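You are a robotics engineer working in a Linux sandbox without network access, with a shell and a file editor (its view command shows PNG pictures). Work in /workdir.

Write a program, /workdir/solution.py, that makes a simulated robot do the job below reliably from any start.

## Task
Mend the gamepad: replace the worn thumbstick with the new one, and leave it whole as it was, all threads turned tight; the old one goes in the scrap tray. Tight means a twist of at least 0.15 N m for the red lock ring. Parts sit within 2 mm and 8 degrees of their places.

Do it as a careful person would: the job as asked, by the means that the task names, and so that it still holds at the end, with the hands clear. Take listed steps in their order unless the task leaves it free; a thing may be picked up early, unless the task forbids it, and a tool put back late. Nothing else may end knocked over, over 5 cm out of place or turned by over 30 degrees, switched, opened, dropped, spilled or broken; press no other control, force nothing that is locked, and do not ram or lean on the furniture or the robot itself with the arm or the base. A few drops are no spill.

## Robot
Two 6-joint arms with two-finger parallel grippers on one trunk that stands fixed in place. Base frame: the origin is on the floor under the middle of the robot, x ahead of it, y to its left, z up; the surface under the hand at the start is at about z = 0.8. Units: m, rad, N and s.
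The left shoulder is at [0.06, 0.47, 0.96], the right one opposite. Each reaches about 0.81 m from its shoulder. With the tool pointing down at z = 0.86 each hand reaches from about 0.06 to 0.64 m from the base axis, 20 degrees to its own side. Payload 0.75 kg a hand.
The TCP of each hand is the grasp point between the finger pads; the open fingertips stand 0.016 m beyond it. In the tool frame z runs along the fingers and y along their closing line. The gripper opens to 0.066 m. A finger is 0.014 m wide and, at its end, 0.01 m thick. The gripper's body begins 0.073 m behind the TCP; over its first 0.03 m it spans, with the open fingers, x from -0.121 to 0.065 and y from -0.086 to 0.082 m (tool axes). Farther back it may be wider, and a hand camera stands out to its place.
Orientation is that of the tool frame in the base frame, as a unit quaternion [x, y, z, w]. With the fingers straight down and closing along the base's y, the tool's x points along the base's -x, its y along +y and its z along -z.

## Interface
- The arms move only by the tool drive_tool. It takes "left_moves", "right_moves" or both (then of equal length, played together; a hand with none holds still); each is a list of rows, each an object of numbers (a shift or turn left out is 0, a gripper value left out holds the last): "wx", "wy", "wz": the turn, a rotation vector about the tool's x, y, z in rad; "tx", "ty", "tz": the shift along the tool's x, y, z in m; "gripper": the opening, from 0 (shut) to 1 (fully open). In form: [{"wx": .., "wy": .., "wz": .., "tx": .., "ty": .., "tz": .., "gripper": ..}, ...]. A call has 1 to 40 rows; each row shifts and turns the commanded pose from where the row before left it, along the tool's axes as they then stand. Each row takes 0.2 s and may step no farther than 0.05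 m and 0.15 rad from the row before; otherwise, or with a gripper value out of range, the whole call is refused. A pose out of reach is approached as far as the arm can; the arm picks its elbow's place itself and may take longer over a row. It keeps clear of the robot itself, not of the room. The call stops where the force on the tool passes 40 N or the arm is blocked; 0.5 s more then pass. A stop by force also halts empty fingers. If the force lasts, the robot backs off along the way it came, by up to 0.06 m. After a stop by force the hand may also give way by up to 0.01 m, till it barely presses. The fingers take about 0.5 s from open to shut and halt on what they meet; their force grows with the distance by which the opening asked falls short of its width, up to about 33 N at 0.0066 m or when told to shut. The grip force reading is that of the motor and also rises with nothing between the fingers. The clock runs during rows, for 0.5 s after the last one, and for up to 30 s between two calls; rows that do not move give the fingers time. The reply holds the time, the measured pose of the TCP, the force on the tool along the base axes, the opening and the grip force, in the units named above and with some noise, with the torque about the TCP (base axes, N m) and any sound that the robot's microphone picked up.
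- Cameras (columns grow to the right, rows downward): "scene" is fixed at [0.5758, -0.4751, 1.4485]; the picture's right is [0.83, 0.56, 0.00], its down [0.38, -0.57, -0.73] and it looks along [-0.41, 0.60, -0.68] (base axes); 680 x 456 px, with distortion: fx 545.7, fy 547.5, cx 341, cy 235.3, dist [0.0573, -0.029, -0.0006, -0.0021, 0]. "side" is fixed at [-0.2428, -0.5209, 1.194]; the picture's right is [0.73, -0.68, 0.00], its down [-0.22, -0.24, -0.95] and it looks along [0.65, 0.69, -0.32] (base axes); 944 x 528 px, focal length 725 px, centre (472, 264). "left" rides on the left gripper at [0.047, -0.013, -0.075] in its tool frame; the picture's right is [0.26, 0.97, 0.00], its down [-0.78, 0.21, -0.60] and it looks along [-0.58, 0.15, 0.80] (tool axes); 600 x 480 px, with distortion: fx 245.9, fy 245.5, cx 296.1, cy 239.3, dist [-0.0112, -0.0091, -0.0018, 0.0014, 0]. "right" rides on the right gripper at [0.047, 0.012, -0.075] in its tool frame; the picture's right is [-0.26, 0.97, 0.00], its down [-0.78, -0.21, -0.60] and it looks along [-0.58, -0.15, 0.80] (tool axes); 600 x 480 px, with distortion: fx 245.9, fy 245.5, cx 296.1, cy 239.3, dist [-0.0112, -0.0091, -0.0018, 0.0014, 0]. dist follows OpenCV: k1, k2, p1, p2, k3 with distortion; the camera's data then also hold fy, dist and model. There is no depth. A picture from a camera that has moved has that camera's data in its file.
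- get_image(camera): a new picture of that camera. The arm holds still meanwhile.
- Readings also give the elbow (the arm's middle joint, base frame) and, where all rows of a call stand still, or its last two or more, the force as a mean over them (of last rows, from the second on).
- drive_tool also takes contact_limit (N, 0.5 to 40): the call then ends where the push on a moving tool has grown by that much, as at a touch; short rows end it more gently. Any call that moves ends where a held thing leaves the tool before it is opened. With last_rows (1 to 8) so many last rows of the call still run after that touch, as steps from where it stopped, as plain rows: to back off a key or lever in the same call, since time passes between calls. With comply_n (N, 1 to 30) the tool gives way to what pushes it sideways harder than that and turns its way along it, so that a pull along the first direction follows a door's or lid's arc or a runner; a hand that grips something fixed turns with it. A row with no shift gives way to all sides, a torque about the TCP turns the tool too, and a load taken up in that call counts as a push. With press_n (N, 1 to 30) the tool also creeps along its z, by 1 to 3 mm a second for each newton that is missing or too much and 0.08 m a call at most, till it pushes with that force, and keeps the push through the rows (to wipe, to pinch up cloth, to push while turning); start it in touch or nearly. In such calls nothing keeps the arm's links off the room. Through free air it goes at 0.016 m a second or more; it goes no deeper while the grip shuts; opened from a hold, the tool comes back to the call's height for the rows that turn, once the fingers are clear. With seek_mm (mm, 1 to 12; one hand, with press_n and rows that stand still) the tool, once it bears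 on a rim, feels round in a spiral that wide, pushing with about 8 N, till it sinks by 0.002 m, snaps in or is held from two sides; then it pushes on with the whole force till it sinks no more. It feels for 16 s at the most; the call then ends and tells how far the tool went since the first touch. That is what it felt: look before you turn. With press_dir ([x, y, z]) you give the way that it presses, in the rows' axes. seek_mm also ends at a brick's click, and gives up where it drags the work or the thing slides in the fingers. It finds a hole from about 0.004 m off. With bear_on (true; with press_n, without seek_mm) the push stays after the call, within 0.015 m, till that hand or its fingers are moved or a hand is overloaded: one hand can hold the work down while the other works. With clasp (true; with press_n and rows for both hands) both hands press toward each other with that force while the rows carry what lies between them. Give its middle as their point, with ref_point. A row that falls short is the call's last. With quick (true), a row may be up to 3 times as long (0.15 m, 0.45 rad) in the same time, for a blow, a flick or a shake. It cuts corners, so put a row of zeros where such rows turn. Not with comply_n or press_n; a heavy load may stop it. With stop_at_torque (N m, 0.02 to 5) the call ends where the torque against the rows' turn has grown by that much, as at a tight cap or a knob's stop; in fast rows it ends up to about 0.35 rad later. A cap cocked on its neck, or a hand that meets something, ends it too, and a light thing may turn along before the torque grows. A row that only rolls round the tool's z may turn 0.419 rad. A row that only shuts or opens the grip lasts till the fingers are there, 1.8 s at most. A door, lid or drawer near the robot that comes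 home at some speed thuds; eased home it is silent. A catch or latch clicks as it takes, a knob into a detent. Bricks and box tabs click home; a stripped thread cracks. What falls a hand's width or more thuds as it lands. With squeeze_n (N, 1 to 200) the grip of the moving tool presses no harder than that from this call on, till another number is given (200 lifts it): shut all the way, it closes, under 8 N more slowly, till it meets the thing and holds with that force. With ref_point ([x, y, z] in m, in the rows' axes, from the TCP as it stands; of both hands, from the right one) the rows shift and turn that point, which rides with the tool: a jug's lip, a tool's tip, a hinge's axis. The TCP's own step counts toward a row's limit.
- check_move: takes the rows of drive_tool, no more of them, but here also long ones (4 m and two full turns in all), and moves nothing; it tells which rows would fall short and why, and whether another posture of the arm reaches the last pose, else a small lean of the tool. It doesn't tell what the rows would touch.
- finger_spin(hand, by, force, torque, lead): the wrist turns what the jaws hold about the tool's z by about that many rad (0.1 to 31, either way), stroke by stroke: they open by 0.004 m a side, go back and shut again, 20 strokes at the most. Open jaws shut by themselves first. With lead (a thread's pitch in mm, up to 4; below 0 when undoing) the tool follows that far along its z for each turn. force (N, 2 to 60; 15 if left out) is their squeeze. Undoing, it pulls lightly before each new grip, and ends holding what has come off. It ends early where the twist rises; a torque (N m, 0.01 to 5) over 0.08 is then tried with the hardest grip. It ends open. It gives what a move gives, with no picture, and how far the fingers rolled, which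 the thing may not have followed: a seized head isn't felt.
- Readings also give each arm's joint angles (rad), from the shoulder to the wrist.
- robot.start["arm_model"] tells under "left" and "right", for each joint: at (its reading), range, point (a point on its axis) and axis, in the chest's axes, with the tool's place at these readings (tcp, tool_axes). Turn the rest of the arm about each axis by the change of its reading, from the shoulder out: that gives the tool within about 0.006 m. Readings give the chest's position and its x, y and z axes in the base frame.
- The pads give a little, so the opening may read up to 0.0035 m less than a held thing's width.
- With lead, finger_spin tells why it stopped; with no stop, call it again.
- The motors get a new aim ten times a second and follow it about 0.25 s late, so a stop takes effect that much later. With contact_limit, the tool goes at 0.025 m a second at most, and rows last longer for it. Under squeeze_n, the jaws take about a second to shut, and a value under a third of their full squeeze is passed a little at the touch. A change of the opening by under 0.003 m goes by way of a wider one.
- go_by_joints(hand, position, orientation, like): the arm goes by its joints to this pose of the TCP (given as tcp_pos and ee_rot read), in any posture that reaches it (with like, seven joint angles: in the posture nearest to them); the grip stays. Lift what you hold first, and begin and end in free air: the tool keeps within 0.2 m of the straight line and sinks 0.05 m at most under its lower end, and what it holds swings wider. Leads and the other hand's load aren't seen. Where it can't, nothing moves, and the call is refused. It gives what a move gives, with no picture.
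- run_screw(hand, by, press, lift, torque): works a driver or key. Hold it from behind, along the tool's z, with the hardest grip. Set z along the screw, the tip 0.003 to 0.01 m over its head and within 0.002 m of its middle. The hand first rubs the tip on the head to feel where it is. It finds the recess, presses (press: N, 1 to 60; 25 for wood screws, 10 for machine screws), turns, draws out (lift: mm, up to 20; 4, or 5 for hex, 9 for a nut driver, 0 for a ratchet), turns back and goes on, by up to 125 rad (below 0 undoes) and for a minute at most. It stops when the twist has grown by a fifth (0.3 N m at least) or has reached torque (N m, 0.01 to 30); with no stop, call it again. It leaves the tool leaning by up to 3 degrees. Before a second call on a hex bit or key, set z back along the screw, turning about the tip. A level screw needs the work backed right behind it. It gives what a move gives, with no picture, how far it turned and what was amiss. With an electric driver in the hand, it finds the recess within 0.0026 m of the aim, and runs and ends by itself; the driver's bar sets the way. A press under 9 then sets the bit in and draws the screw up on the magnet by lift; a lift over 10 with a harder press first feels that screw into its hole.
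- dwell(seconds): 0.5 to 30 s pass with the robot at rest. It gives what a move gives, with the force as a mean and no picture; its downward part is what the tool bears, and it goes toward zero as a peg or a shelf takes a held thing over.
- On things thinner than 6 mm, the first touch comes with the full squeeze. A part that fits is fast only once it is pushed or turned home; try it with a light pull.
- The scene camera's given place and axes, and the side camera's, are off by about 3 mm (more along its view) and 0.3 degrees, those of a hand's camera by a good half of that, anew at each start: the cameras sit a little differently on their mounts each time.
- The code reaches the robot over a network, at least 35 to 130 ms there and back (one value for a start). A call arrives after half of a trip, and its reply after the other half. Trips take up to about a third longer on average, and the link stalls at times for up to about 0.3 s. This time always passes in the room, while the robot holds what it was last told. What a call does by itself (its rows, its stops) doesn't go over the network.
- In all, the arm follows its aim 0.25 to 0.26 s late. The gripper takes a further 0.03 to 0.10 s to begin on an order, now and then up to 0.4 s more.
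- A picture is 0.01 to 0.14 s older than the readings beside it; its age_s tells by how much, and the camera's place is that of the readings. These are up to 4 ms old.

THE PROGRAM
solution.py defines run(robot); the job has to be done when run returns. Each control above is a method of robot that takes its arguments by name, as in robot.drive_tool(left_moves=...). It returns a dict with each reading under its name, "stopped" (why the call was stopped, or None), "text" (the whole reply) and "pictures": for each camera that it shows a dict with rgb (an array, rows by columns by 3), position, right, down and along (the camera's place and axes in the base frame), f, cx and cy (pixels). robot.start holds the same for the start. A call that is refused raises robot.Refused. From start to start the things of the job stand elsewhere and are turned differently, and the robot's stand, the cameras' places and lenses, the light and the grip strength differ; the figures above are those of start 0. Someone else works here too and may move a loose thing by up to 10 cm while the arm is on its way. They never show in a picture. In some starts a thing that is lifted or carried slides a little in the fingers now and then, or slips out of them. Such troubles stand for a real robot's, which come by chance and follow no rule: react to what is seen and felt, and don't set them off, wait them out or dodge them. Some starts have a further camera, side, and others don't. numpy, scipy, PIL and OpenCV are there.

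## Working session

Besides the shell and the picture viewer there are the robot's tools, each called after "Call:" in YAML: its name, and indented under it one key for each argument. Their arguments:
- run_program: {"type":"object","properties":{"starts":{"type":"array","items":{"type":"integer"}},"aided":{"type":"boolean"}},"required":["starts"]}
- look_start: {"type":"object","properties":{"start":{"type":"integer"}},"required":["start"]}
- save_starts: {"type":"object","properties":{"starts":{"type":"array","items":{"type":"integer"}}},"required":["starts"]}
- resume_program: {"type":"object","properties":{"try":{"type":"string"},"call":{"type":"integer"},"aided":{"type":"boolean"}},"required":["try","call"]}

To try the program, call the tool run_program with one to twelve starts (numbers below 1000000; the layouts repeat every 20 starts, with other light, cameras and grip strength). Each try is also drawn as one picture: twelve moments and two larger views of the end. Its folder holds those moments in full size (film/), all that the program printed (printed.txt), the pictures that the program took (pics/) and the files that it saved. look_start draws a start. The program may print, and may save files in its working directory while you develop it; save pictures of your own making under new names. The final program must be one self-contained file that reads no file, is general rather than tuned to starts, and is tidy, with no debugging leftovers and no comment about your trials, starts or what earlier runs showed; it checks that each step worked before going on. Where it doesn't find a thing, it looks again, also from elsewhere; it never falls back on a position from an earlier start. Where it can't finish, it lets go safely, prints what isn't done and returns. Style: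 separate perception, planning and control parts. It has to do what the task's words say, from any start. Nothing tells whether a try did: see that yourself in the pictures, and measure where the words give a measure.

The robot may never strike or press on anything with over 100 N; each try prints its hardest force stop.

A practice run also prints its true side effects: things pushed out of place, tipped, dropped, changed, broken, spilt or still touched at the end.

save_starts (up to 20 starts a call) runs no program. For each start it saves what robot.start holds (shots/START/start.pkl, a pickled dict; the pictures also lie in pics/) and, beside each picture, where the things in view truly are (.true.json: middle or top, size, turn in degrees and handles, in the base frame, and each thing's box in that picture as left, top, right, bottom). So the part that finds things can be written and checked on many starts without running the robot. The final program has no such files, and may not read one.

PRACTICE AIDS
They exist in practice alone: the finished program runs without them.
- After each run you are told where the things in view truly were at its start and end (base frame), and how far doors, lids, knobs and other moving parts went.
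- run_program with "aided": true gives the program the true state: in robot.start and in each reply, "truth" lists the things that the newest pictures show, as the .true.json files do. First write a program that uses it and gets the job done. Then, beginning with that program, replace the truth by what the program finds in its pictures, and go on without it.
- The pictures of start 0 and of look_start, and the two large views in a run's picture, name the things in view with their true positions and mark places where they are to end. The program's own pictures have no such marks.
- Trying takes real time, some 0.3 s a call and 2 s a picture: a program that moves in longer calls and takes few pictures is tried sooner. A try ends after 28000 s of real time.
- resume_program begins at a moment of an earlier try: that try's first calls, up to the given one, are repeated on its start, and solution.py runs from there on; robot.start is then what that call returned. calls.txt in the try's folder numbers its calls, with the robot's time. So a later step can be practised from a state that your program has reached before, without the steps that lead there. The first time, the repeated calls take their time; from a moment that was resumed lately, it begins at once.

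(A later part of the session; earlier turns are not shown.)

View /workdir/pics/scenes0.png

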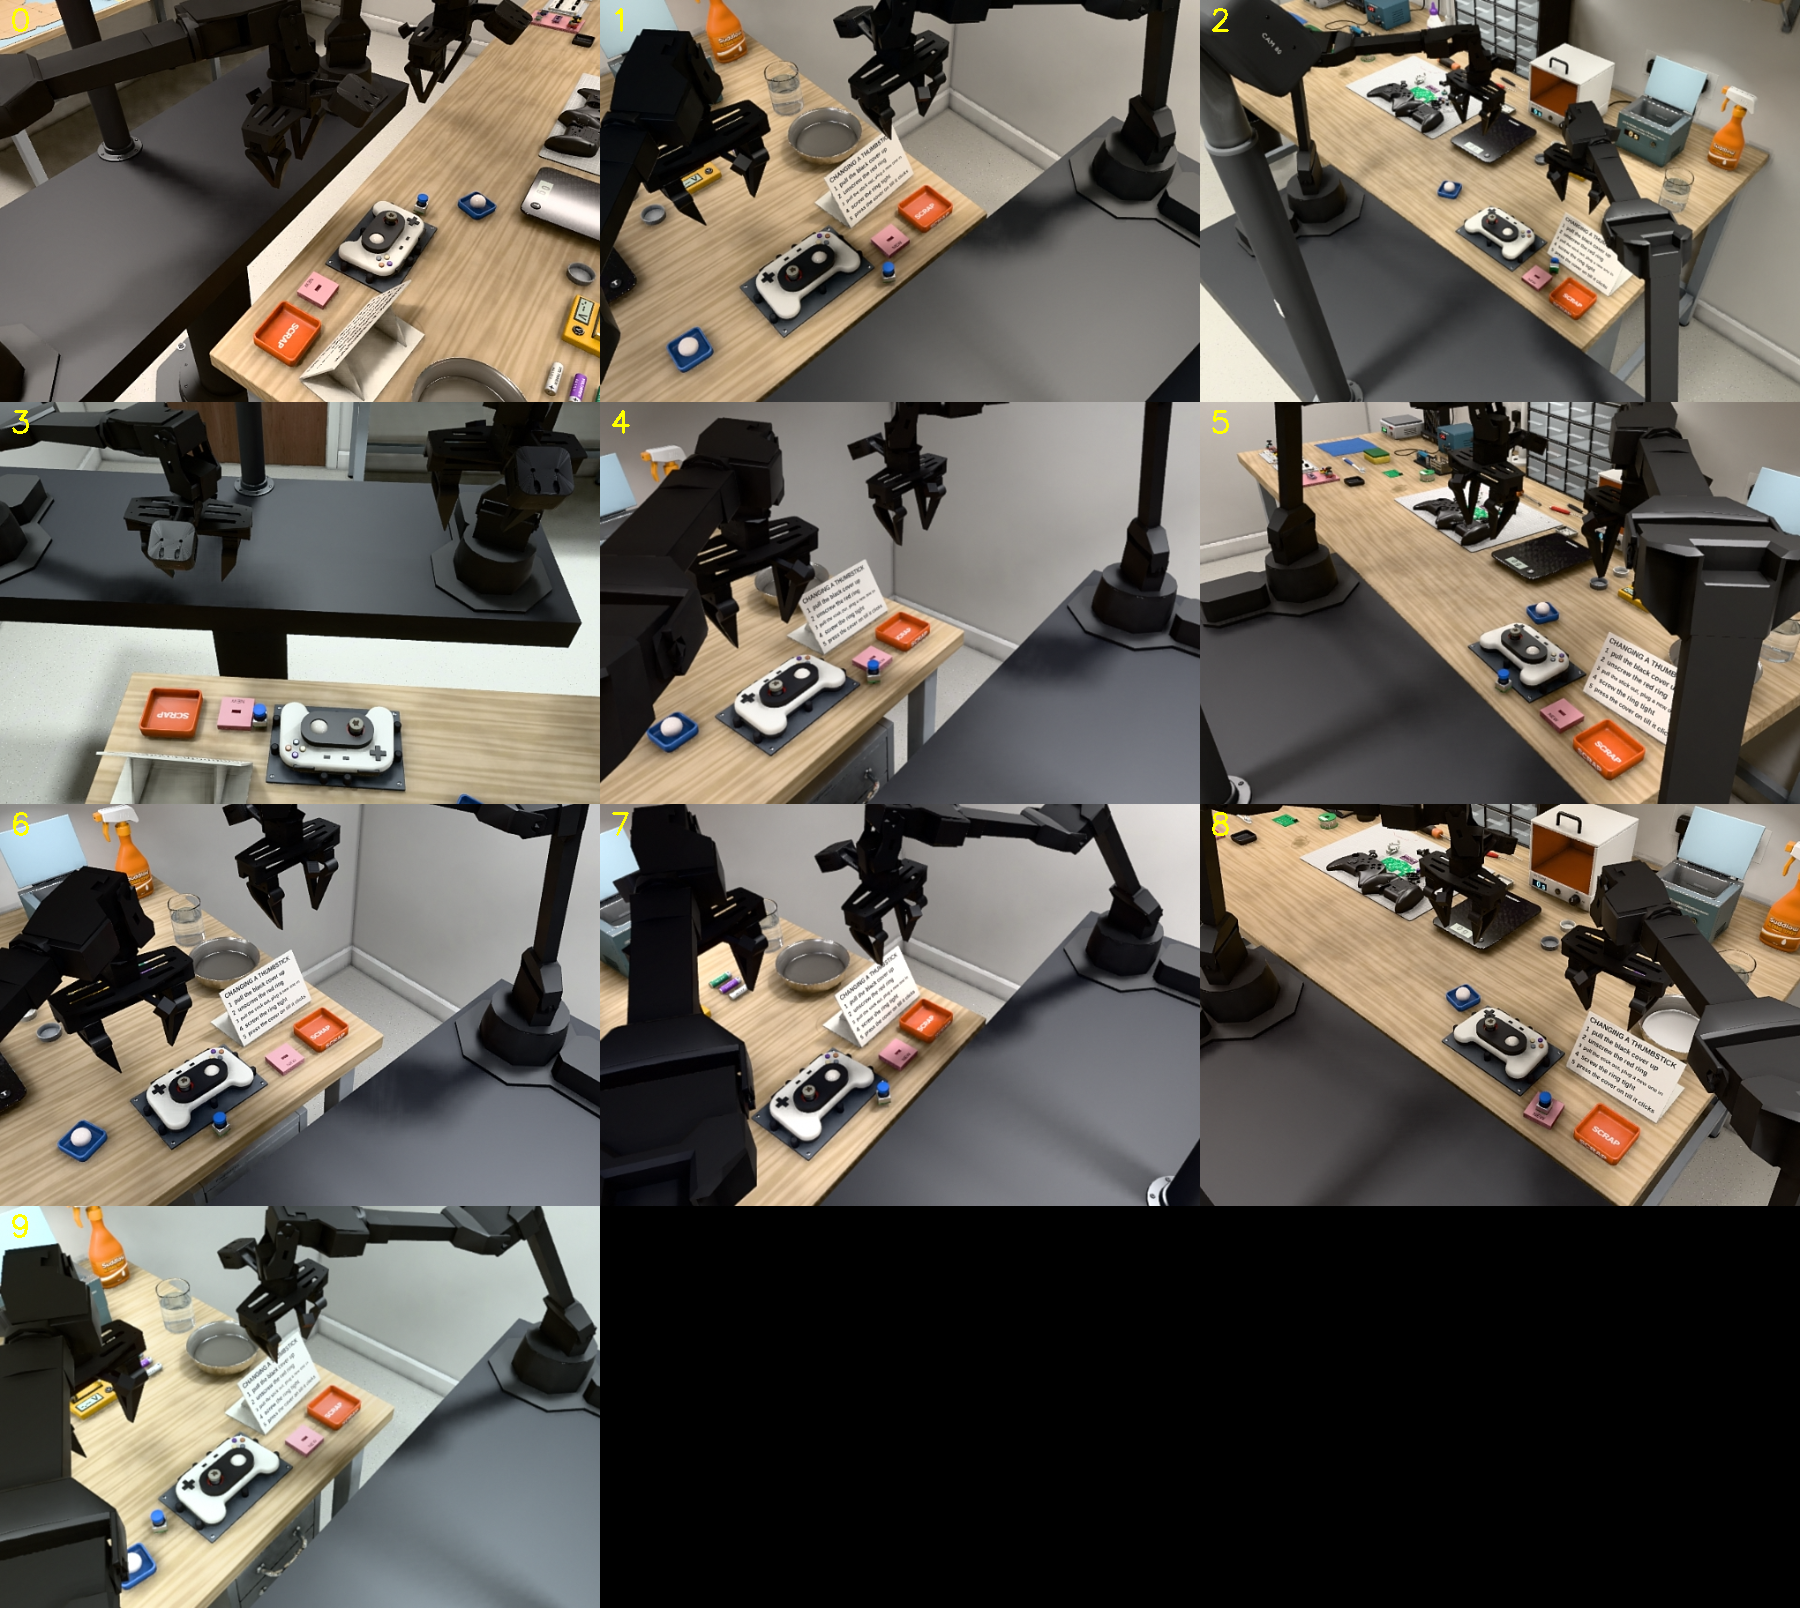

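View /workdir/pics/scenes1.png

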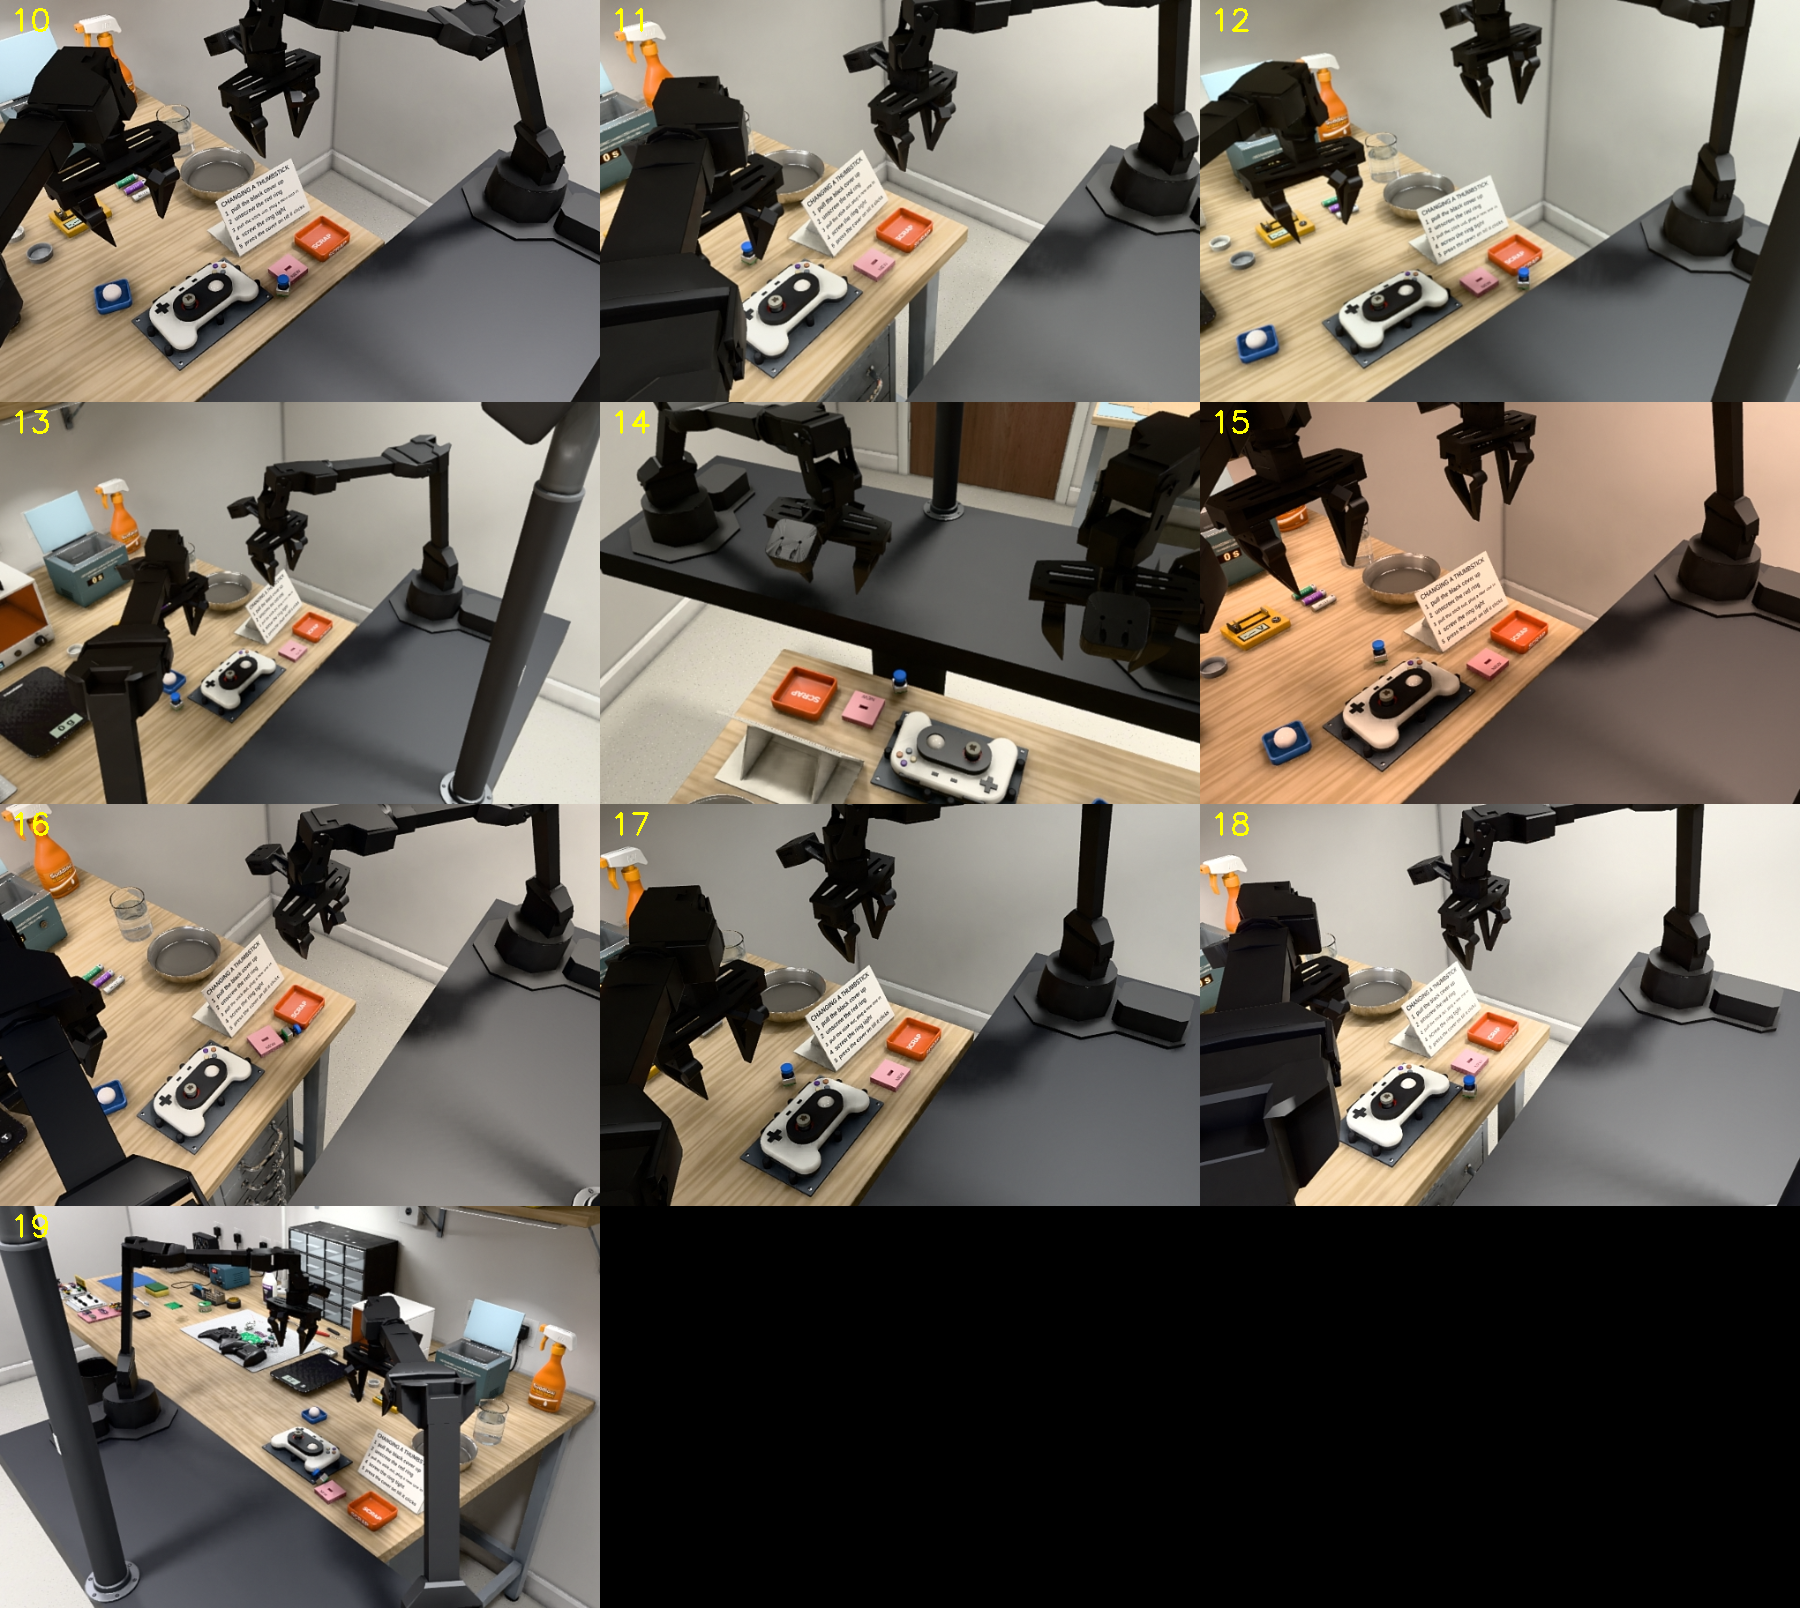

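```bash
cd /workdir; python3 -c "
import json,glob,pickle,numpy as np
for i in range(20):
    d={}
    for f in glob.glob(f'shots/{i}/pics/*.true.json'):
        for t in json.load(open(f))['things']: d[t['name']]=t
    s=pickle.load(open(f'shots/{i}/start.pkl','rb'))
    print(i, s['left_tcp_pos'],s['right_tcp_pos'], s['chest position'], np.round(s['pictures']['scene']['position'],2))
    for n in ['white gamepad','black oval cover','worn thumbstick','new thumbstick','spare part block','scrap tray','repair card']:
        t=d.get(n)
        if t: print('    ',n,t['centre'],t['size'],t['yaw'],t['tilt'],t['foot_top_z'])
        else: print('    ',n,None)
    if i<3: print(list(d))
"
```

```text
0 [0.3571, 0.2172, 1.0646] [0.2793, -0.0713, 1.0487] [-0.0001, -0.0001, 0.9601] [ 0.58 -0.48  1.45]
     white gamepad [0.367, 0.095, 0.826] [0.166, 0.108, 0.042] -90.0 0 [0.805, 0.847]
     black oval cover [0.363, 0.095, 0.837] [0.104, 0.052, 0.011] -90.0 0 [0.831, 0.843]
     worn thumbstick [0.363, 0.121, 0.836] [0.021, 0.021, 0.04] -90.0 0 [0.816, 0.856]
     new thumbstick [0.384, 0.216, 0.82] [0.021, 0.021, 0.04] 3.0 0 [0.8, 0.84]
     spare part block [0.325, -0.057, 0.806] [0.05, 0.05, 0.012] -90.0 0 [0.8, 0.812]
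     scrap tray [0.332, -0.153, 0.811] [0.08, 0.075, 0.022] -90.0 0 [0.8, 0.822]
     repair card [0.444, -0.117, 0.85] [0.18, 0.098, 0.101] -97.0 0 [0.8, 0.901]
['new thumbstick', 'red lock ring', 'black oval cover', 'worn thumbstick', 'pad scrap', 'spare part block', 'scrap tray', 'white gamepad', 'repair card', 'white trackball', 'blue parts tray', 'kitchen scale tare button', 'grey resin ball cup', 'steel parts dish', 'kitchen scale', 'cell tester key']
1 [0.3046, 0.179, 1.0891] [0.2744, -0.0896, 1.07] [-0.0, 0.0002, 0.9598] [-0.16  0.32  1.59]
     white gamepad [0.317, 0.095, 0.826] [0.166, 0.108, 0.042] -90.0 0 [0.805, 0.847]
     black oval cover [0.313, 0.095, 0.837] [0.104, 0.052, 0.011] -90.0 0 [0.831, 0.843]
     worn thumbstick [0.313, 0.121, 0.836] [0.021, 0.021, 0.04] -90.0 0 [0.816, 0.856]
     new thumbstick [0.22, -0.003, 0.82] [0.021, 0.021, 0.04] -125.0 0 [0.8, 0.84]
     spare part block [0.275, -0.057, 0.806] [0.05, 0.05, 0.012] -90.0 0 [0.8, 0.812]
     scrap tray [0.282, -0.153, 0.811] [0.08, 0.075, 0.022] -90.0 0 [0.8, 0.822]
     repair card [0.404, -0.109, 0.85] [0.18, 0.098, 0.101] -84.0 0 [0.8, 0.901]
['new thumbstick', 'red lock ring', 'black oval cover', 'worn thumbstick', 'pad scrap', 'spare part block', 'repair card', 'scrap tray', 'white gamepad', 'white trackball', 'blue parts tray', 'kitchen scale tare button', 'steel parts dish', 'grey resin ball cup', 'cell tester key', 'white battery cell']
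2 [0.3583, 0.2139, 1.0611] [0.3401, -0.0899, 1.0218] [-0.0002, -0.0, 0.96] [-0.37 -0.54  1.75]
     white gamepad [0.317, 0.095, 0.826] [0.166, 0.108, 0.042] -90.0 0 [0.805, 0.847]
     black oval cover [0.313, 0.095, 0.837] [0.104, 0.052, 0.011] -90.0 0 [0.831, 0.843]
     worn thumbstick [0.313, 0.121, 0.836] [0.021, 0.021, 0.04] -90.0 0 [0.816, 0.856]
     new thumbstick [0.326, -0.065, 0.81] [0.021, 0.021, 0.04] 124.0 90 [0.8, 0.821]
     spare part block [0.275, -0.057, 0.806] [0.05, 0.05, 0.012] -90.0 0 [0.8, 0.812]
     scrap tray [0.282, -0.153, 0.811] [0.08, 0.075, 0.022] -90.0 0 [0.8, 0.822]
     repair card [0.396, -0.115, 0.85] [0.18, 0.098, 0.101] -92.0 0 [0.8, 0.901]
['new thumbstick', 'red lock ring', 'black oval cover', 'worn thumbstick', 'pad scrap', 'repair card', 'spare part block', 'scrap tray', 'white trackball', 'white gamepad', 'blue parts tray', 'steel parts dish', 'kitchen scale tare button', 'white battery cell', 'grey resin ball cup', 'kitchen scale']
3 [0.3221, 0.3387, 1.1372] [0.2883, -0.0003, 1.0207] [-0.0001, -0.0002, 0.96] [0.84 0.17 1.51]
     white gamepad [0.417, 0.195, 0.826] [0.166, 0.108, 0.042] -90.0 0 [0.805, 0.847]
     black oval cover [0.413, 0.195, 0.837] [0.104, 0.052, 0.011] -90.0 0 [0.831, 0.843]
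     worn thumbstick [0.413, 0.221, 0.836] [0.021, 0.021, 0.04] -90.0 0 [0.816, 0.856]
     new thumbstick [0.387, 0.081, 0.82] [0.021, 0.021, 0.04] 93.0 0 [0.8, 0.84]
     spare part block [0.375, 0.043, 0.806] [0.05, 0.05, 0.012] -90.0 0 [0.8, 0.812]
     scrap tray [0.382, -0.053, 0.811] [0.08, 0.075, 0.022] -90.0 0 [0.8, 0.822]
     repair card [0.499, -0.013, 0.85] [0.18, 0.098, 0.101] -92.0 0 [0.8, 0.901]
4 [0.3151, 0.1598, 1.0553] [0.3648, -0.2025, 1.0229] [0.0001, -0.0001, 0.96] [-0.12  0.45  1.4 ]
     white gamepad [0.417, 0.045, 0.826] [0.166, 0.108, 0.042] -90.0 0 [0.805, 0.847]
     black oval cover [0.413, 0.045, 0.837] [0.104, 0.052, 0.011] -90.0 0 [0.831, 0.843]
     worn thumbstick [0.413, 0.071, 0.836] [0.021, 0.021, 0.04] -90.0 0 [0.816, 0.856]
     new thumbstick [0.342, -0.071, 0.82] [0.021, 0.021, 0.04] -45.0 0 [0.8, 0.84]
     spare part block [0.375, -0.107, 0.806] [0.05, 0.05, 0.012] -90.0 0 [0.8, 0.812]
     scrap tray [0.382, -0.203, 0.811] [0.08, 0.075, 0.022] -90.0 0 [0.8, 0.822]
     repair card [0.504, -0.16, 0.85] [0.18, 0.098, 0.101] -90.0 0 [0.8, 0.901]
5 [0.2691, 0.1057, 1.0599] [0.3189, -0.1513, 1.0628] [-0.0001, -0.0001, 0.96] [-0.17 -0.58  1.41]
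     white gamepad [0.317, 0.045, 0.826] [0.166, 0.108, 0.042] -90.0 0 [0.805, 0.847]
     black oval cover [0.313, 0.045, 0.837] [0.104, 0.052, 0.011] -90.0 0 [0.831, 0.843]
     worn thumbstick [0.313, 0.071, 0.836] [0.021, 0.021, 0.04] -90.0 0 [0.816, 0.856]
     new thumbstick [0.237, 0.001, 0.82] [0.021, 0.021, 0.04] -165.0 0 [0.8, 0.84]
     spare part block [0.275, -0.107, 0.806] [0.05, 0.05, 0.012] -90.0 0 [0.8, 0.812]
     scrap tray [0.282, -0.203, 0.811] [0.08, 0.075, 0.022] -90.0 0 [0.8, 0.822]
     repair card [0.402, -0.165, 0.85] [0.18, 0.098, 0.101] -83.0 0 [0.8, 0.901]
6 [0.2727, 0.0959, 1.0583] [0.3098, -0.1697, 1.114] [-0.0, 0.0, 0.9599] [-0.19  0.27  1.52]
     white gamepad [0.367, -0.005, 0.826] [0.166, 0.108, 0.042] -90.0 0 [0.805, 0.847]
     black oval cover [0.363, -0.005, 0.837] [0.104, 0.052, 0.011] -90.0 0 [0.831, 0.843]
     worn thumbstick [0.363, 0.021, 0.836] [0.021, 0.021, 0.04] -90.0 0 [0.816, 0.856]
     new thumbstick [0.279, 0.014, 0.82] [0.021, 0.021, 0.04] -87.0 0 [0.8, 0.84]
     spare part block [0.325, -0.157, 0.806] [0.05, 0.05, 0.012] -90.0 0 [0.8, 0.812]
     scrap tray [0.332, -0.253, 0.811] [0.08, 0.075, 0.022] -90.0 0 [0.8, 0.822]
     repair card [0.453, -0.21, 0.85] [0.18, 0.098, 0.101] -87.0 0 [0.8, 0.901]
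7 [0.3338, 0.2519, 1.1006] [0.2884, -0.0086, 1.0436] [-0.0, -0.0001, 0.9599] [-0.12  0.51  1.53]
     white gamepad [0.317, 0.145, 0.826] [0.166, 0.108, 0.042] -90.0 0 [0.805, 0.847]
     black oval cover [0.313, 0.145, 0.837] [0.104, 0.052, 0.011] -90.0 0 [0.831, 0.843]
     worn thumbstick [0.313, 0.171, 0.836] [0.021, 0.021, 0.04] -90.0 0 [0.816, 0.856]
     new thumbstick [0.233, 0.085, 0.82] [0.021, 0.021, 0.04] 49.0 0 [0.8, 0.84]
     spare part block [0.275, -0.007, 0.806] [0.05, 0.05, 0.012] -90.0 0 [0.8, 0.812]
     scrap tray [0.282, -0.103, 0.811] [0.08, 0.075, 0.022] -90.0 0 [0.8, 0.822]
     repair card [0.387, -0.072, 0.85] [0.18, 0.098, 0.101] -90.0 0 [0.8, 0.901]
8 [0.3236, 0.1404, 1.0226] [0.3169, -0.1538, 1.0229] [0.0, 0.0001, 0.9597] [-0.18 -0.39  1.54]
     white gamepad [0.317, 0.045, 0.826] [0.166, 0.108, 0.042] -90.0 0 [0.805, 0.847]
     black oval cover [0.313, 0.045, 0.837] [0.104, 0.052, 0.011] -90.0 0 [0.831, 0.843]
     worn thumbstick [0.313, 0.071, 0.836] [0.021, 0.021, 0.04] -90.0 0 [0.816, 0.856]
     new thumbstick [0.255, -0.1, 0.825] [0.021, 0.021, 0.04] -80.0 0 [0.805, 0.845]
     spare part block [0.255, -0.1, 0.806] [0.05, 0.05, 0.012] -80.0 0 [0.8, 0.812]
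     scrap tray [0.282, -0.203, 0.811] [0.08, 0.075, 0.022] -90.0 0 [0.8, 0.822]
     repair card [0.404, -0.16, 0.85] [0.18, 0.098, 0.101] -90.0 0 [0.8, 0.901]
9 [0.3674, 0.2574, 1.0774] [0.3491, -0.0502, 1.0213] [-0.0001, -0.0001, 0.96] [-0.08  0.44  1.55]
     white gamepad [0.367, 0.095, 0.826] [0.166, 0.108, 0.042] -90.0 0 [0.805, 0.847]
     black oval cover [0.363, 0.095, 0.837] [0.104, 0.052, 0.011] -90.0 0 [0.831, 0.843]
     worn thumbstick [0.363, 0.121, 0.836] [0.021, 0.021, 0.04] -90.0 0 [0.816, 0.856]
     new thumbstick [0.384, 0.223, 0.82] [0.021, 0.021, 0.04] 54.0 0 [0.8, 0.84]
     spare part block [0.325, -0.057, 0.806] [0.05, 0.05, 0.012] -90.0 0 [0.8, 0.812]
     scrap tray [0.332, -0.153, 0.811] [0.08, 0.075, 0.022] -90.0 0 [0.8, 0.822]
     repair card [0.445, -0.109, 0.85] [0.18, 0.098, 0.101] -86.0 0 [0.8, 0.901]
10 [0.3052, 0.1791, 1.0633] [0.2851, -0.0467, 1.0826] [-0.0001, 0.0001, 0.9601] [-0.18  0.39  1.51]
     white gamepad [0.317, 0.095, 0.826] [0.166, 0.108, 0.042] -90.0 0 [0.805, 0.847]
     black oval cover [0.313, 0.095, 0.837] [0.104, 0.052, 0.011] -90.0 0 [0.831, 0.843]
     worn thumbstick [0.313, 0.121, 0.836] [0.021, 0.021, 0.04] -90.0 0 [0.816, 0.856]
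     new thumbstick [0.247, -0.018, 0.82] [0.021, 0.021, 0.04] 125.0 0 [0.8, 0.84]
     spare part block [0.275, -0.057, 0.806] [0.05, 0.05, 0.012] -90.0 0 [0.8, 0.812]
     scrap tray [0.282, -0.153, 0.811] [0.08, 0.075, 0.022] -90.0 0 [0.8, 0.822]
     repair card [0.407, -0.112, 0.85] [0.18, 0.098, 0.101] -92.0 0 [0.8, 0.901]
11 [0.3629, 0.2062, 1.023] [0.334, -0.1115, 1.0225] [-0.0002, -0.0001, 0.96] [-0.04  0.44  1.45]
     white gamepad [0.417, 0.095, 0.826] [0.166, 0.108, 0.042] -90.0 0 [0.805, 0.847]
     black oval cover [0.413, 0.095, 0.837] [0.104, 0.052, 0.011] -90.0 0 [0.831, 0.843]
     worn thumbstick [0.413, 0.121, 0.836] [0.021, 0.021, 0.04] -90.0 0 [0.816, 0.856]
     new thumbstick [0.549, 0.056, 0.82] [0.021, 0.021, 0.04] -82.0 0 [0.8, 0.84]
     spare part block [0.375, -0.057, 0.806] [0.05, 0.05, 0.012] -90.0 0 [0.8, 0.812]
     scrap tray [0.382, -0.153, 0.811] [0.08, 0.075, 0.022] -90.0 0 [0.8, 0.822]
     repair card [0.501, -0.117, 0.85] [0.18, 0.098, 0.101] -84.0 0 [0.8, 0.901]
12 [0.3301, 0.1247, 1.0223] [0.3008, -0.1855, 1.1158] [-0.0, 0.0001, 0.9599] [-0.28  0.36  1.45]
     white gamepad [0.317, 0.045, 0.826] [0.166, 0.108, 0.042] -90.0 0 [0.805, 0.847]
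     black oval cover [0.313, 0.045, 0.837] [0.104, 0.052, 0.011] -90.0 0 [0.831, 0.843]
     worn thumbstick [0.313, 0.071, 0.836] [0.021, 0.021, 0.04] -90.0 0 [0.816, 0.856]
     new thumbstick [0.215, -0.159, 0.82] [0.021, 0.021, 0.04] 134.0 0 [0.8, 0.84]
     spare part block [0.275, -0.107, 0.806] [0.05, 0.05, 0.012] -90.0 0 [0.8, 0.812]
     scrap tray [0.282, -0.203, 0.811] [0.08, 0.075, 0.022] -90.0 0 [0.8, 0.822]
     repair card [0.411, -0.175, 0.85] [0.18, 0.098, 0.101] -90.0 0 [0.8, 0.901]
13 [0.3295, 0.1263, 1.0222] [0.267, -0.1101, 1.0638] [0.0, 0.0001, 0.9599] [-0.29  0.63  1.68]
     white gamepad [0.317, -0.005, 0.826] [0.166, 0.108, 0.042] -90.0 0 [0.805, 0.847]
     black oval cover [0.313, -0.005, 0.837] [0.104, 0.052, 0.011] -90.0 0 [0.831, 0.843]
     worn thumbstick [0.313, 0.021, 0.836] [0.021, 0.021, 0.04] -90.0 0 [0.816, 0.856]
     new thumbstick [0.376, 0.123, 0.82] [0.021, 0.021, 0.04] 174.0 0 [0.8, 0.84]
     spare part block [0.275, -0.157, 0.806] [0.05, 0.05, 0.012] -90.0 0 [0.8, 0.812]
     scrap tray [0.282, -0.253, 0.811] [0.08, 0.075, 0.022] -90.0 0 [0.8, 0.822]
     repair card [0.399, -0.228, 0.85] [0.18, 0.098, 0.101] -84.0 0 [0.8, 0.901]
14 [0.3335, 0.3285, 1.0533] [0.2885, -0.0019, 1.0214] [-0.0001, -0.0, 0.9599] [0.78 0.28 1.48]
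     white gamepad [0.367, 0.195, 0.826] [0.166, 0.108, 0.042] -90.0 0 [0.805, 0.847]
     black oval cover [0.363, 0.195, 0.837] [0.104, 0.052, 0.011] -90.0 0 [0.831, 0.843]
     worn thumbstick [0.363, 0.221, 0.836] [0.021, 0.021, 0.04] -90.0 0 [0.816, 0.856]
     new thumbstick [0.267, 0.079, 0.82] [0.021, 0.021, 0.04] 32.0 0 [0.8, 0.84]
     spare part block [0.325, 0.043, 0.806] [0.05, 0.05, 0.012] -90.0 0 [0.8, 0.812]
     scrap tray [0.332, -0.053, 0.811] [0.08, 0.075, 0.022] -90.0 0 [0.8, 0.822]
     repair card [0.452, -0.012, 0.85] [0.18, 0.098, 0.101] -91.0 0 [0.8, 0.901]
15 [0.3007, 0.1861, 1.0997] [0.2787, -0.0767, 1.0906] [0.0, 0.0002, 0.9599] [-0.16  0.45  1.4 ]
     white gamepad [0.317, 0.095, 0.826] [0.166, 0.108, 0.042] -90.0 0 [0.805, 0.847]
     black oval cover [0.313, 0.095, 0.837] [0.104, 0.052, 0.011] -90.0 0 [0.831, 0.843]
     worn thumbstick [0.313, 0.121, 0.836] [0.021, 0.021, 0.04] -90.0 0 [0.816, 0.856]
     new thumbstick [0.424, 0.042, 0.82] [0.021, 0.021, 0.04] 56.0 0 [0.8, 0.84]
     spare part block [0.275, -0.057, 0.806] [0.05, 0.05, 0.012] -90.0 0 [0.8, 0.812]
     scrap tray [0.282, -0.153, 0.811] [0.08, 0.075, 0.022] -90.0 0 [0.8, 0.822]
     repair card [0.402, -0.125, 0.85] [0.18, 0.098, 0.101] -91.0 0 [0.8, 0.901]
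16 [0.4014, 0.3397, 1.1002] [0.3398, -0.092, 1.0222] [-0.0001, -0.0, 0.9602] [-0.    0.47  1.61]
     white gamepad [0.417, 0.145, 0.826] [0.166, 0.108, 0.042] -90.0 0 [0.805, 0.847]
     black oval cover [0.413, 0.145, 0.837] [0.104, 0.052, 0.011] -90.0 0 [0.831, 0.843]
     worn thumbstick [0.413, 0.171, 0.836] [0.021, 0.021, 0.04] -90.0 0 [0.816, 0.856]
     new thumbstick [0.361, -0.042, 0.81] [0.021, 0.021, 0.04] -23.0 90 [0.8, 0.821]
     spare part block [0.391, -0.003, 0.806] [0.05, 0.05, 0.012] -111.0 0 [0.8, 0.812]
     scrap tray [0.382, -0.105, 0.811] [0.08, 0.075, 0.022] -89.0 0 [0.8, 0.822]
     repair card [0.499, -0.065, 0.85] [0.18, 0.098, 0.101] -89.0 0 [0.8, 0.901]
17 [0.3332, 0.116, 1.0222] [0.316, -0.156, 1.0562] [-0.0001, -0.0002, 0.9598] [-0.06  0.4   1.45]
     white gamepad [0.317, -0.005, 0.826] [0.166, 0.108, 0.042] -90.0 0 [0.805, 0.847]
     black oval cover [0.313, -0.005, 0.837] [0.104, 0.052, 0.011] -90.0 0 [0.831, 0.843]
     worn thumbstick [0.313, 0.021, 0.836] [0.021, 0.021, 0.04] -90.0 0 [0.816, 0.856]
     new thumbstick [0.415, -0.062, 0.82] [0.021, 0.021, 0.04] 47.0 0 [0.8, 0.84]
     spare part block [0.275, -0.157, 0.806] [0.05, 0.05, 0.012] -90.0 0 [0.8, 0.812]
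     scrap tray [0.282, -0.253, 0.811] [0.08, 0.075, 0.022] -90.0 0 [0.8, 0.822]
     repair card [0.404, -0.214, 0.85] [0.18, 0.098, 0.101] -93.0 0 [0.8, 0.901]
18 [0.3709, 0.1915, 1.0223] [0.3224, -0.1427, 1.0227] [-0.0, 0.0001, 0.96] [-0.09  0.51  1.45]
     white gamepad [0.367, 0.045, 0.826] [0.166, 0.108, 0.042] -90.0 0 [0.805, 0.847]
     black oval cover [0.363, 0.045, 0.837] [0.104, 0.052, 0.011] -90.0 0 [0.831, 0.843]
     worn thumbstick [0.363, 0.071, 0.836] [0.021, 0.021, 0.04] -90.0 0 [0.816, 0.856]
     new thumbstick [0.284, -0.041, 0.82] [0.021, 0.021, 0.04] -73.0 0 [0.8, 0.84]
     spare part block [0.325, -0.107, 0.806] [0.05, 0.05, 0.012] -90.0 0 [0.8, 0.812]
     scrap tray [0.332, -0.203, 0.811] [0.08, 0.075, 0.022] -90.0 0 [0.8, 0.822]
     repair card [0.445, -0.176, 0.85] [0.18, 0.098, 0.101] -90.0 0 [0.8, 0.901]
19 [0.3913, 0.2299, 1.0232] [0.3405, -0.0907, 1.0214] [0.0, 0.0001, 0.9601] [-0.38 -0.7   1.57]
     white gamepad [0.317, 0.095, 0.826] [0.166, 0.108, 0.042] -90.0 0 [0.805, 0.847]
     black oval cover [0.313, 0.095, 0.837] [0.104, 0.052, 0.011] -90.0 0 [0.831, 0.843]
     worn thumbstick [0.313, 0.121, 0.836] [0.021, 0.021, 0.04] -90.0 0 [0.816, 0.856]
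     new thumbstick [0.271, -0.006, 0.816] [0.021, 0.021, 0.04] -167.0 56 [0.796, 0.836]
     spare part block [0.261, -0.048, 0.806] [0.05, 0.05, 0.012] -95.0 0 [0.8, 0.812]
     scrap tray [0.282, -0.153, 0.811] [0.08, 0.075, 0.022] -90.0 0 [0.8, 0.822]
     repair card [0.404, -0.127, 0.85] [0.18, 0.098, 0.101] -93.0 0 [0.8, 0.901]
```

```bash
cd /workdir; python3 -c "
import cv2,numpy as np,json
def crop(i,cam,name,r=30,S=300):
    try: th=json.load(open(f'shots/{i}/pics/000_{cam}.true.json'))['things']
    except: return np.zeros((S,S,3),np.uint8)
    t=[t for t in th if t['name']==name and 'box' in t]
    if not t: return np.zeros((S,S,3),np.uint8)
    b=t[0]['box']; im=cv2.imread(f'shots/{i}/pics/000_{cam}.png')
    c=((b[0]+b[2])/2,(b[1]+b[3])/2)
    p=cv2.getRectSubPix(im,(2*r,2*r),c)
    p=cv2.resize(p,(S,S),interpolation=cv2.INTER_CUBIC); cv2.putText(p,f'{i} {cam} {t[0][\"yaw\"]}',(5,20),0,0.6,(0,255,255),2); return p
ims=[crop(i,c,'new thumbstick') for i in [0,2,8,16,19] for c in ['scene','side','left','right']]
cv2.imwrite('pics/a.png',np.vstack([np.hstack(ims[r*4:r*4+4]) for r in range(5)]))
ims=[crop(i,c,'white gamepad',r=110,S=660) for i,c in [(0,'left'),(3,'scene'),(4,'scene'),(1,'left')]]
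cv2.imwrite('pics/b.png',np.vstack([np.hstack(ims[r*2:r*2+2]) for r in range(2)]))
"; ls shots/*/pics/*side.png | wc -l
```

```text
20
```

View /workdir/pics/a.png

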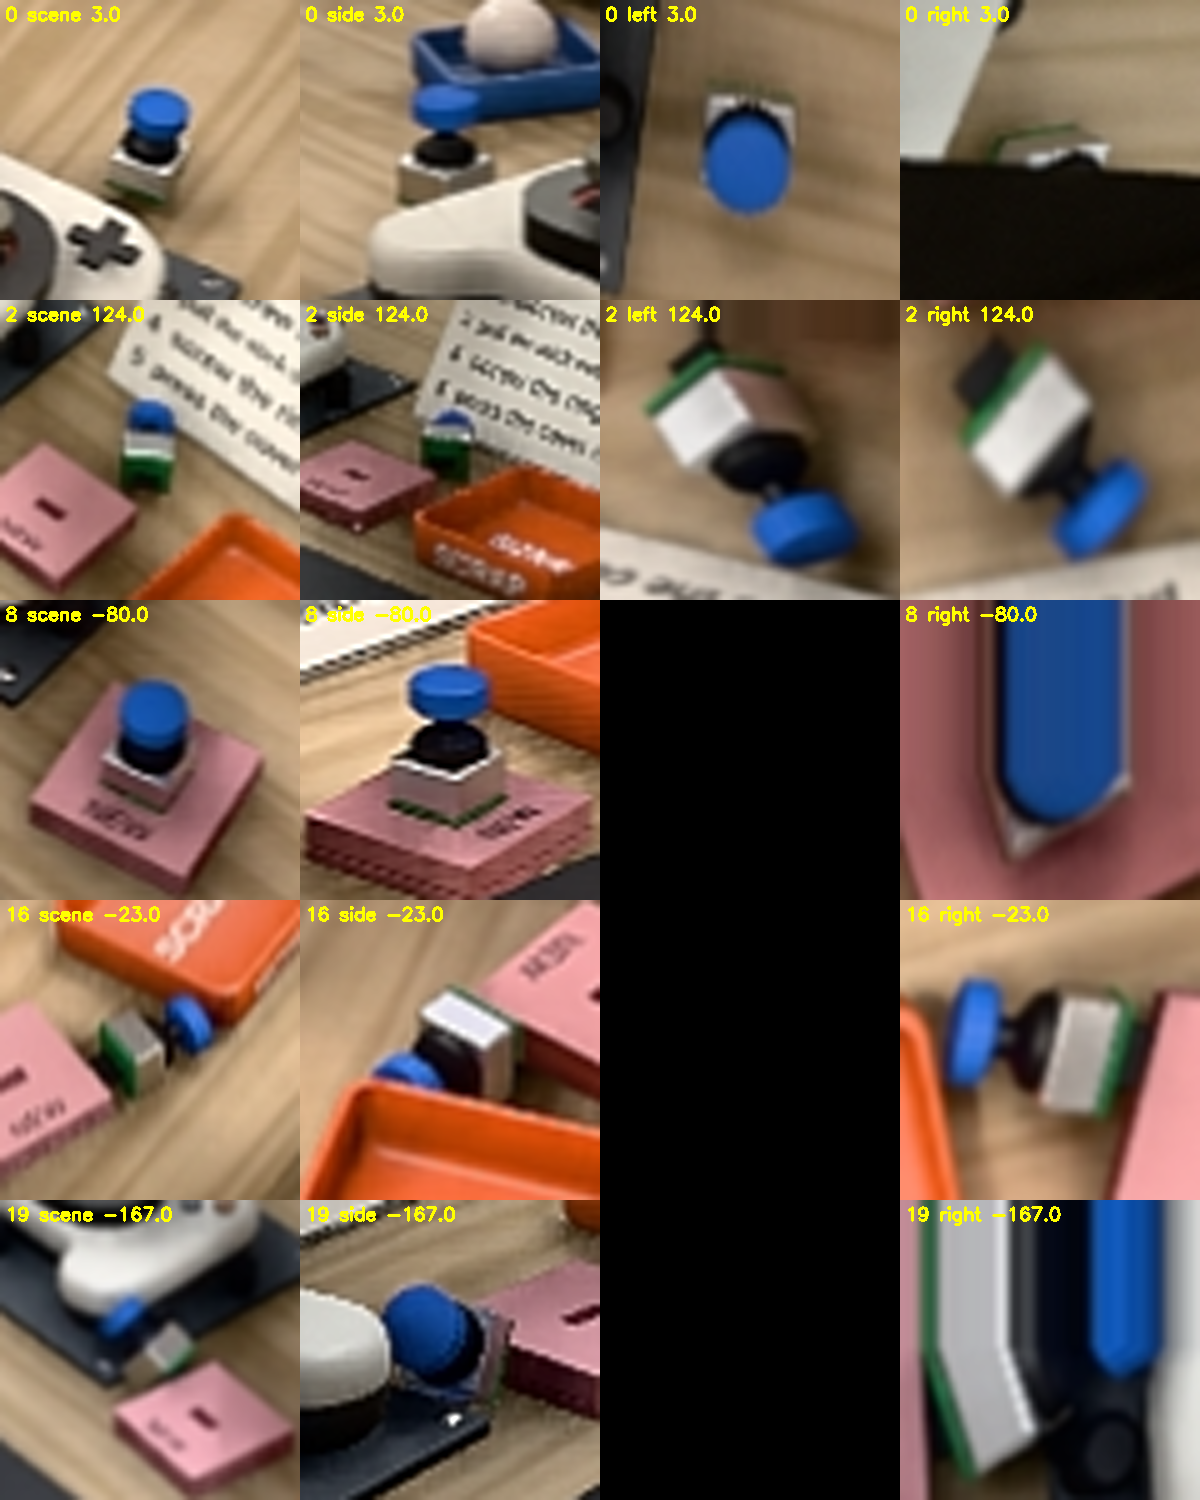

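View /workdir/pics/b.png

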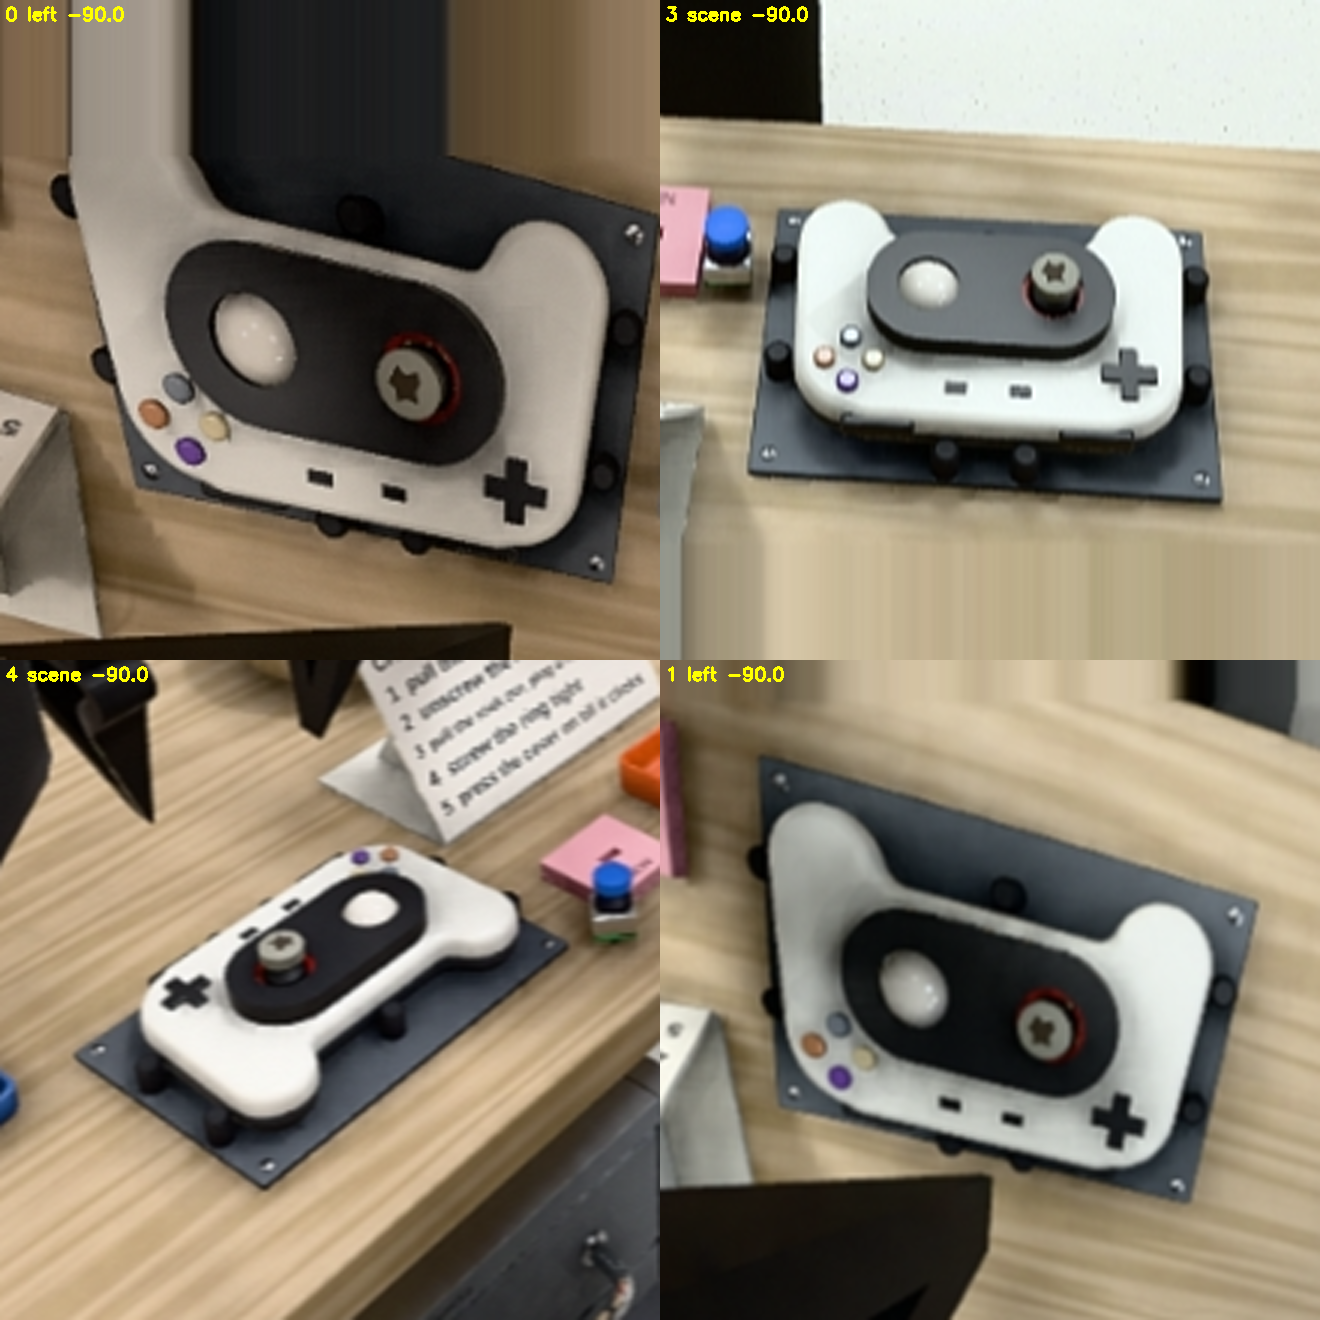

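```bash
mkdir -p /workdir/dev; cd /workdir; cat > solution.py <<'EOF'
import numpy as np, pickle, os, sys, time
from scipy.spatial.transform import Rotation as Rot
np.set_printoptions(precision=4, suppress=True, linewidth=160)
def pose(r,h):
    T=np.eye(4); T[:3,:3]=Rot.from_quat(r[h+'_ee_rot']).as_matrix(); T[:3,3]=r[h+'_tcp_pos']; return T
def mk(p,yaw=0,pitch=0):
    T=np.eye(4); T[:3,:3]=(Rot.from_euler('z',yaw,degrees=True)*Rot.from_euler('y',180+pitch,degrees=True)).as_matrix(); T[:3,3]=p; return T
def rows(A,B,step=0.02,rs=0.1,g=None):
    d=B[:3,3]-A[:3,3]; w=Rot.from_matrix(A[:3,:3].T@B[:3,:3]).as_rotvec()
    n=int(max(1,np.ceil(np.linalg.norm(d)/step),np.ceil(np.linalg.norm(w)/rs)))
    out=[];R=A[:3,:3]
    for i in range(n):
        t=R.T@d/n; r=dict(tx=t[0],ty=t[1],tz=t[2],wx=w[0]/n,wy=w[1]/n,wz=w[2]/n)
        if g is not None: r['gripper']=g
        out.append({k:float(v) for k,v in r.items()}); R=R@Rot.from_rotvec(w/n).as_matrix()
    return out
def run(robot):
    print(os.getcwd(), os.listdir('.'), os.path.exists('/workdir/dev'), [a for a in dir(robot) if a[0]!='_'])
    log=[]
    st={'r':robot.start}
    print(robot.start.keys())
    tr={t['name']:t for t in robot.start['truth']}
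    def go(h,T,g=None):
        A=pose(st['r'],h)
        t0=time.time()
        r=robot.drive_tool(**{h+'_moves':rows(A,T,g=g)}); st['r']=r
        B=pose(r,h)
        print('go',T[:3,3],'err mm',(B[:3,3]-T[:3,3])*1e3,'deg',np.degrees(Rot.from_matrix(B[:3,:3]@T[:3,:3].T).as_rotvec()),r['stopped'],r[h+'_ft_force'],'t',r['t'],list(r.get('pictures',{})),round(time.time()-t0,2))
        return r
    def pic(c):
        t0=time.time(); r=robot.get_image(camera=c); log.append(r); print('pic',len(log)-1,c,round(time.time()-t0,2), r.get('t')); return r
    c=np.array(tr['black oval cover']['centre']); n=np.array(tr['new thumbstick']['centre'])
    r=go('right',mk([0.28,-0.25,1.05])); print(r['text']); 
    r=go('left',mk(c+[0.03,0,0.14])); r=pic('left'); print(r['text'],r.keys())
    for i in range(3):
        r=robot.drive_tool(left_moves=[{'tx':0.0}]); st['r']=r; print('zero',r['left_tcp_pos'],r['left_ee_rot'],r['left_ft_force'])
    for d in [1,1,1,1,1,1,-1,-1,-1,-1,-1,-1,-1,-1]:
        r=robot.drive_tool(left_moves=[{'tx':0.001*d}]); st['r']=r; print('step',d,r['left_tcp_pos'],r['left_ee_rot'],r['left_ft_force'])
    go('left',mk(c+[0.03,0,0.08])); pic('left')
    go('left',mk(c+[0.0,0,0.06])); pic('left')
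    go('left',mk(c+[0.0,0,0.06],90)); pic('left')
    go('left',mk(c+[0.0,0,0.06],-90)); pic('left'); pic('side'); pic('scene')
    go('left',mk(n+[0.0,0,0.07],-90)); pic('left')
    go('left',mk(n+[-0.03,0,0.07],0)); pic('left')
    go('left',mk(n+[-0.06,0,0.07],0)); pic('left')
    go('left',mk(n+[0,0.05,0.07],-90)); pic('left')
    go('left',mk(n+[0,0.05,0.07],-90),g=0.5); pic('left')
    go('left',mk(n+[0,0.05,0.07],-90),g=0.25); pic('left')
    go('left',mk(n+[0,0.05,0.07],-90),g=0.0); pic('left')
    go('left',mk(n+[0,0.05,0.17],0),g=1.0)
    pickle.dump(log,open('log.pkl','wb'))
EOF
```

```text
(no output)
```

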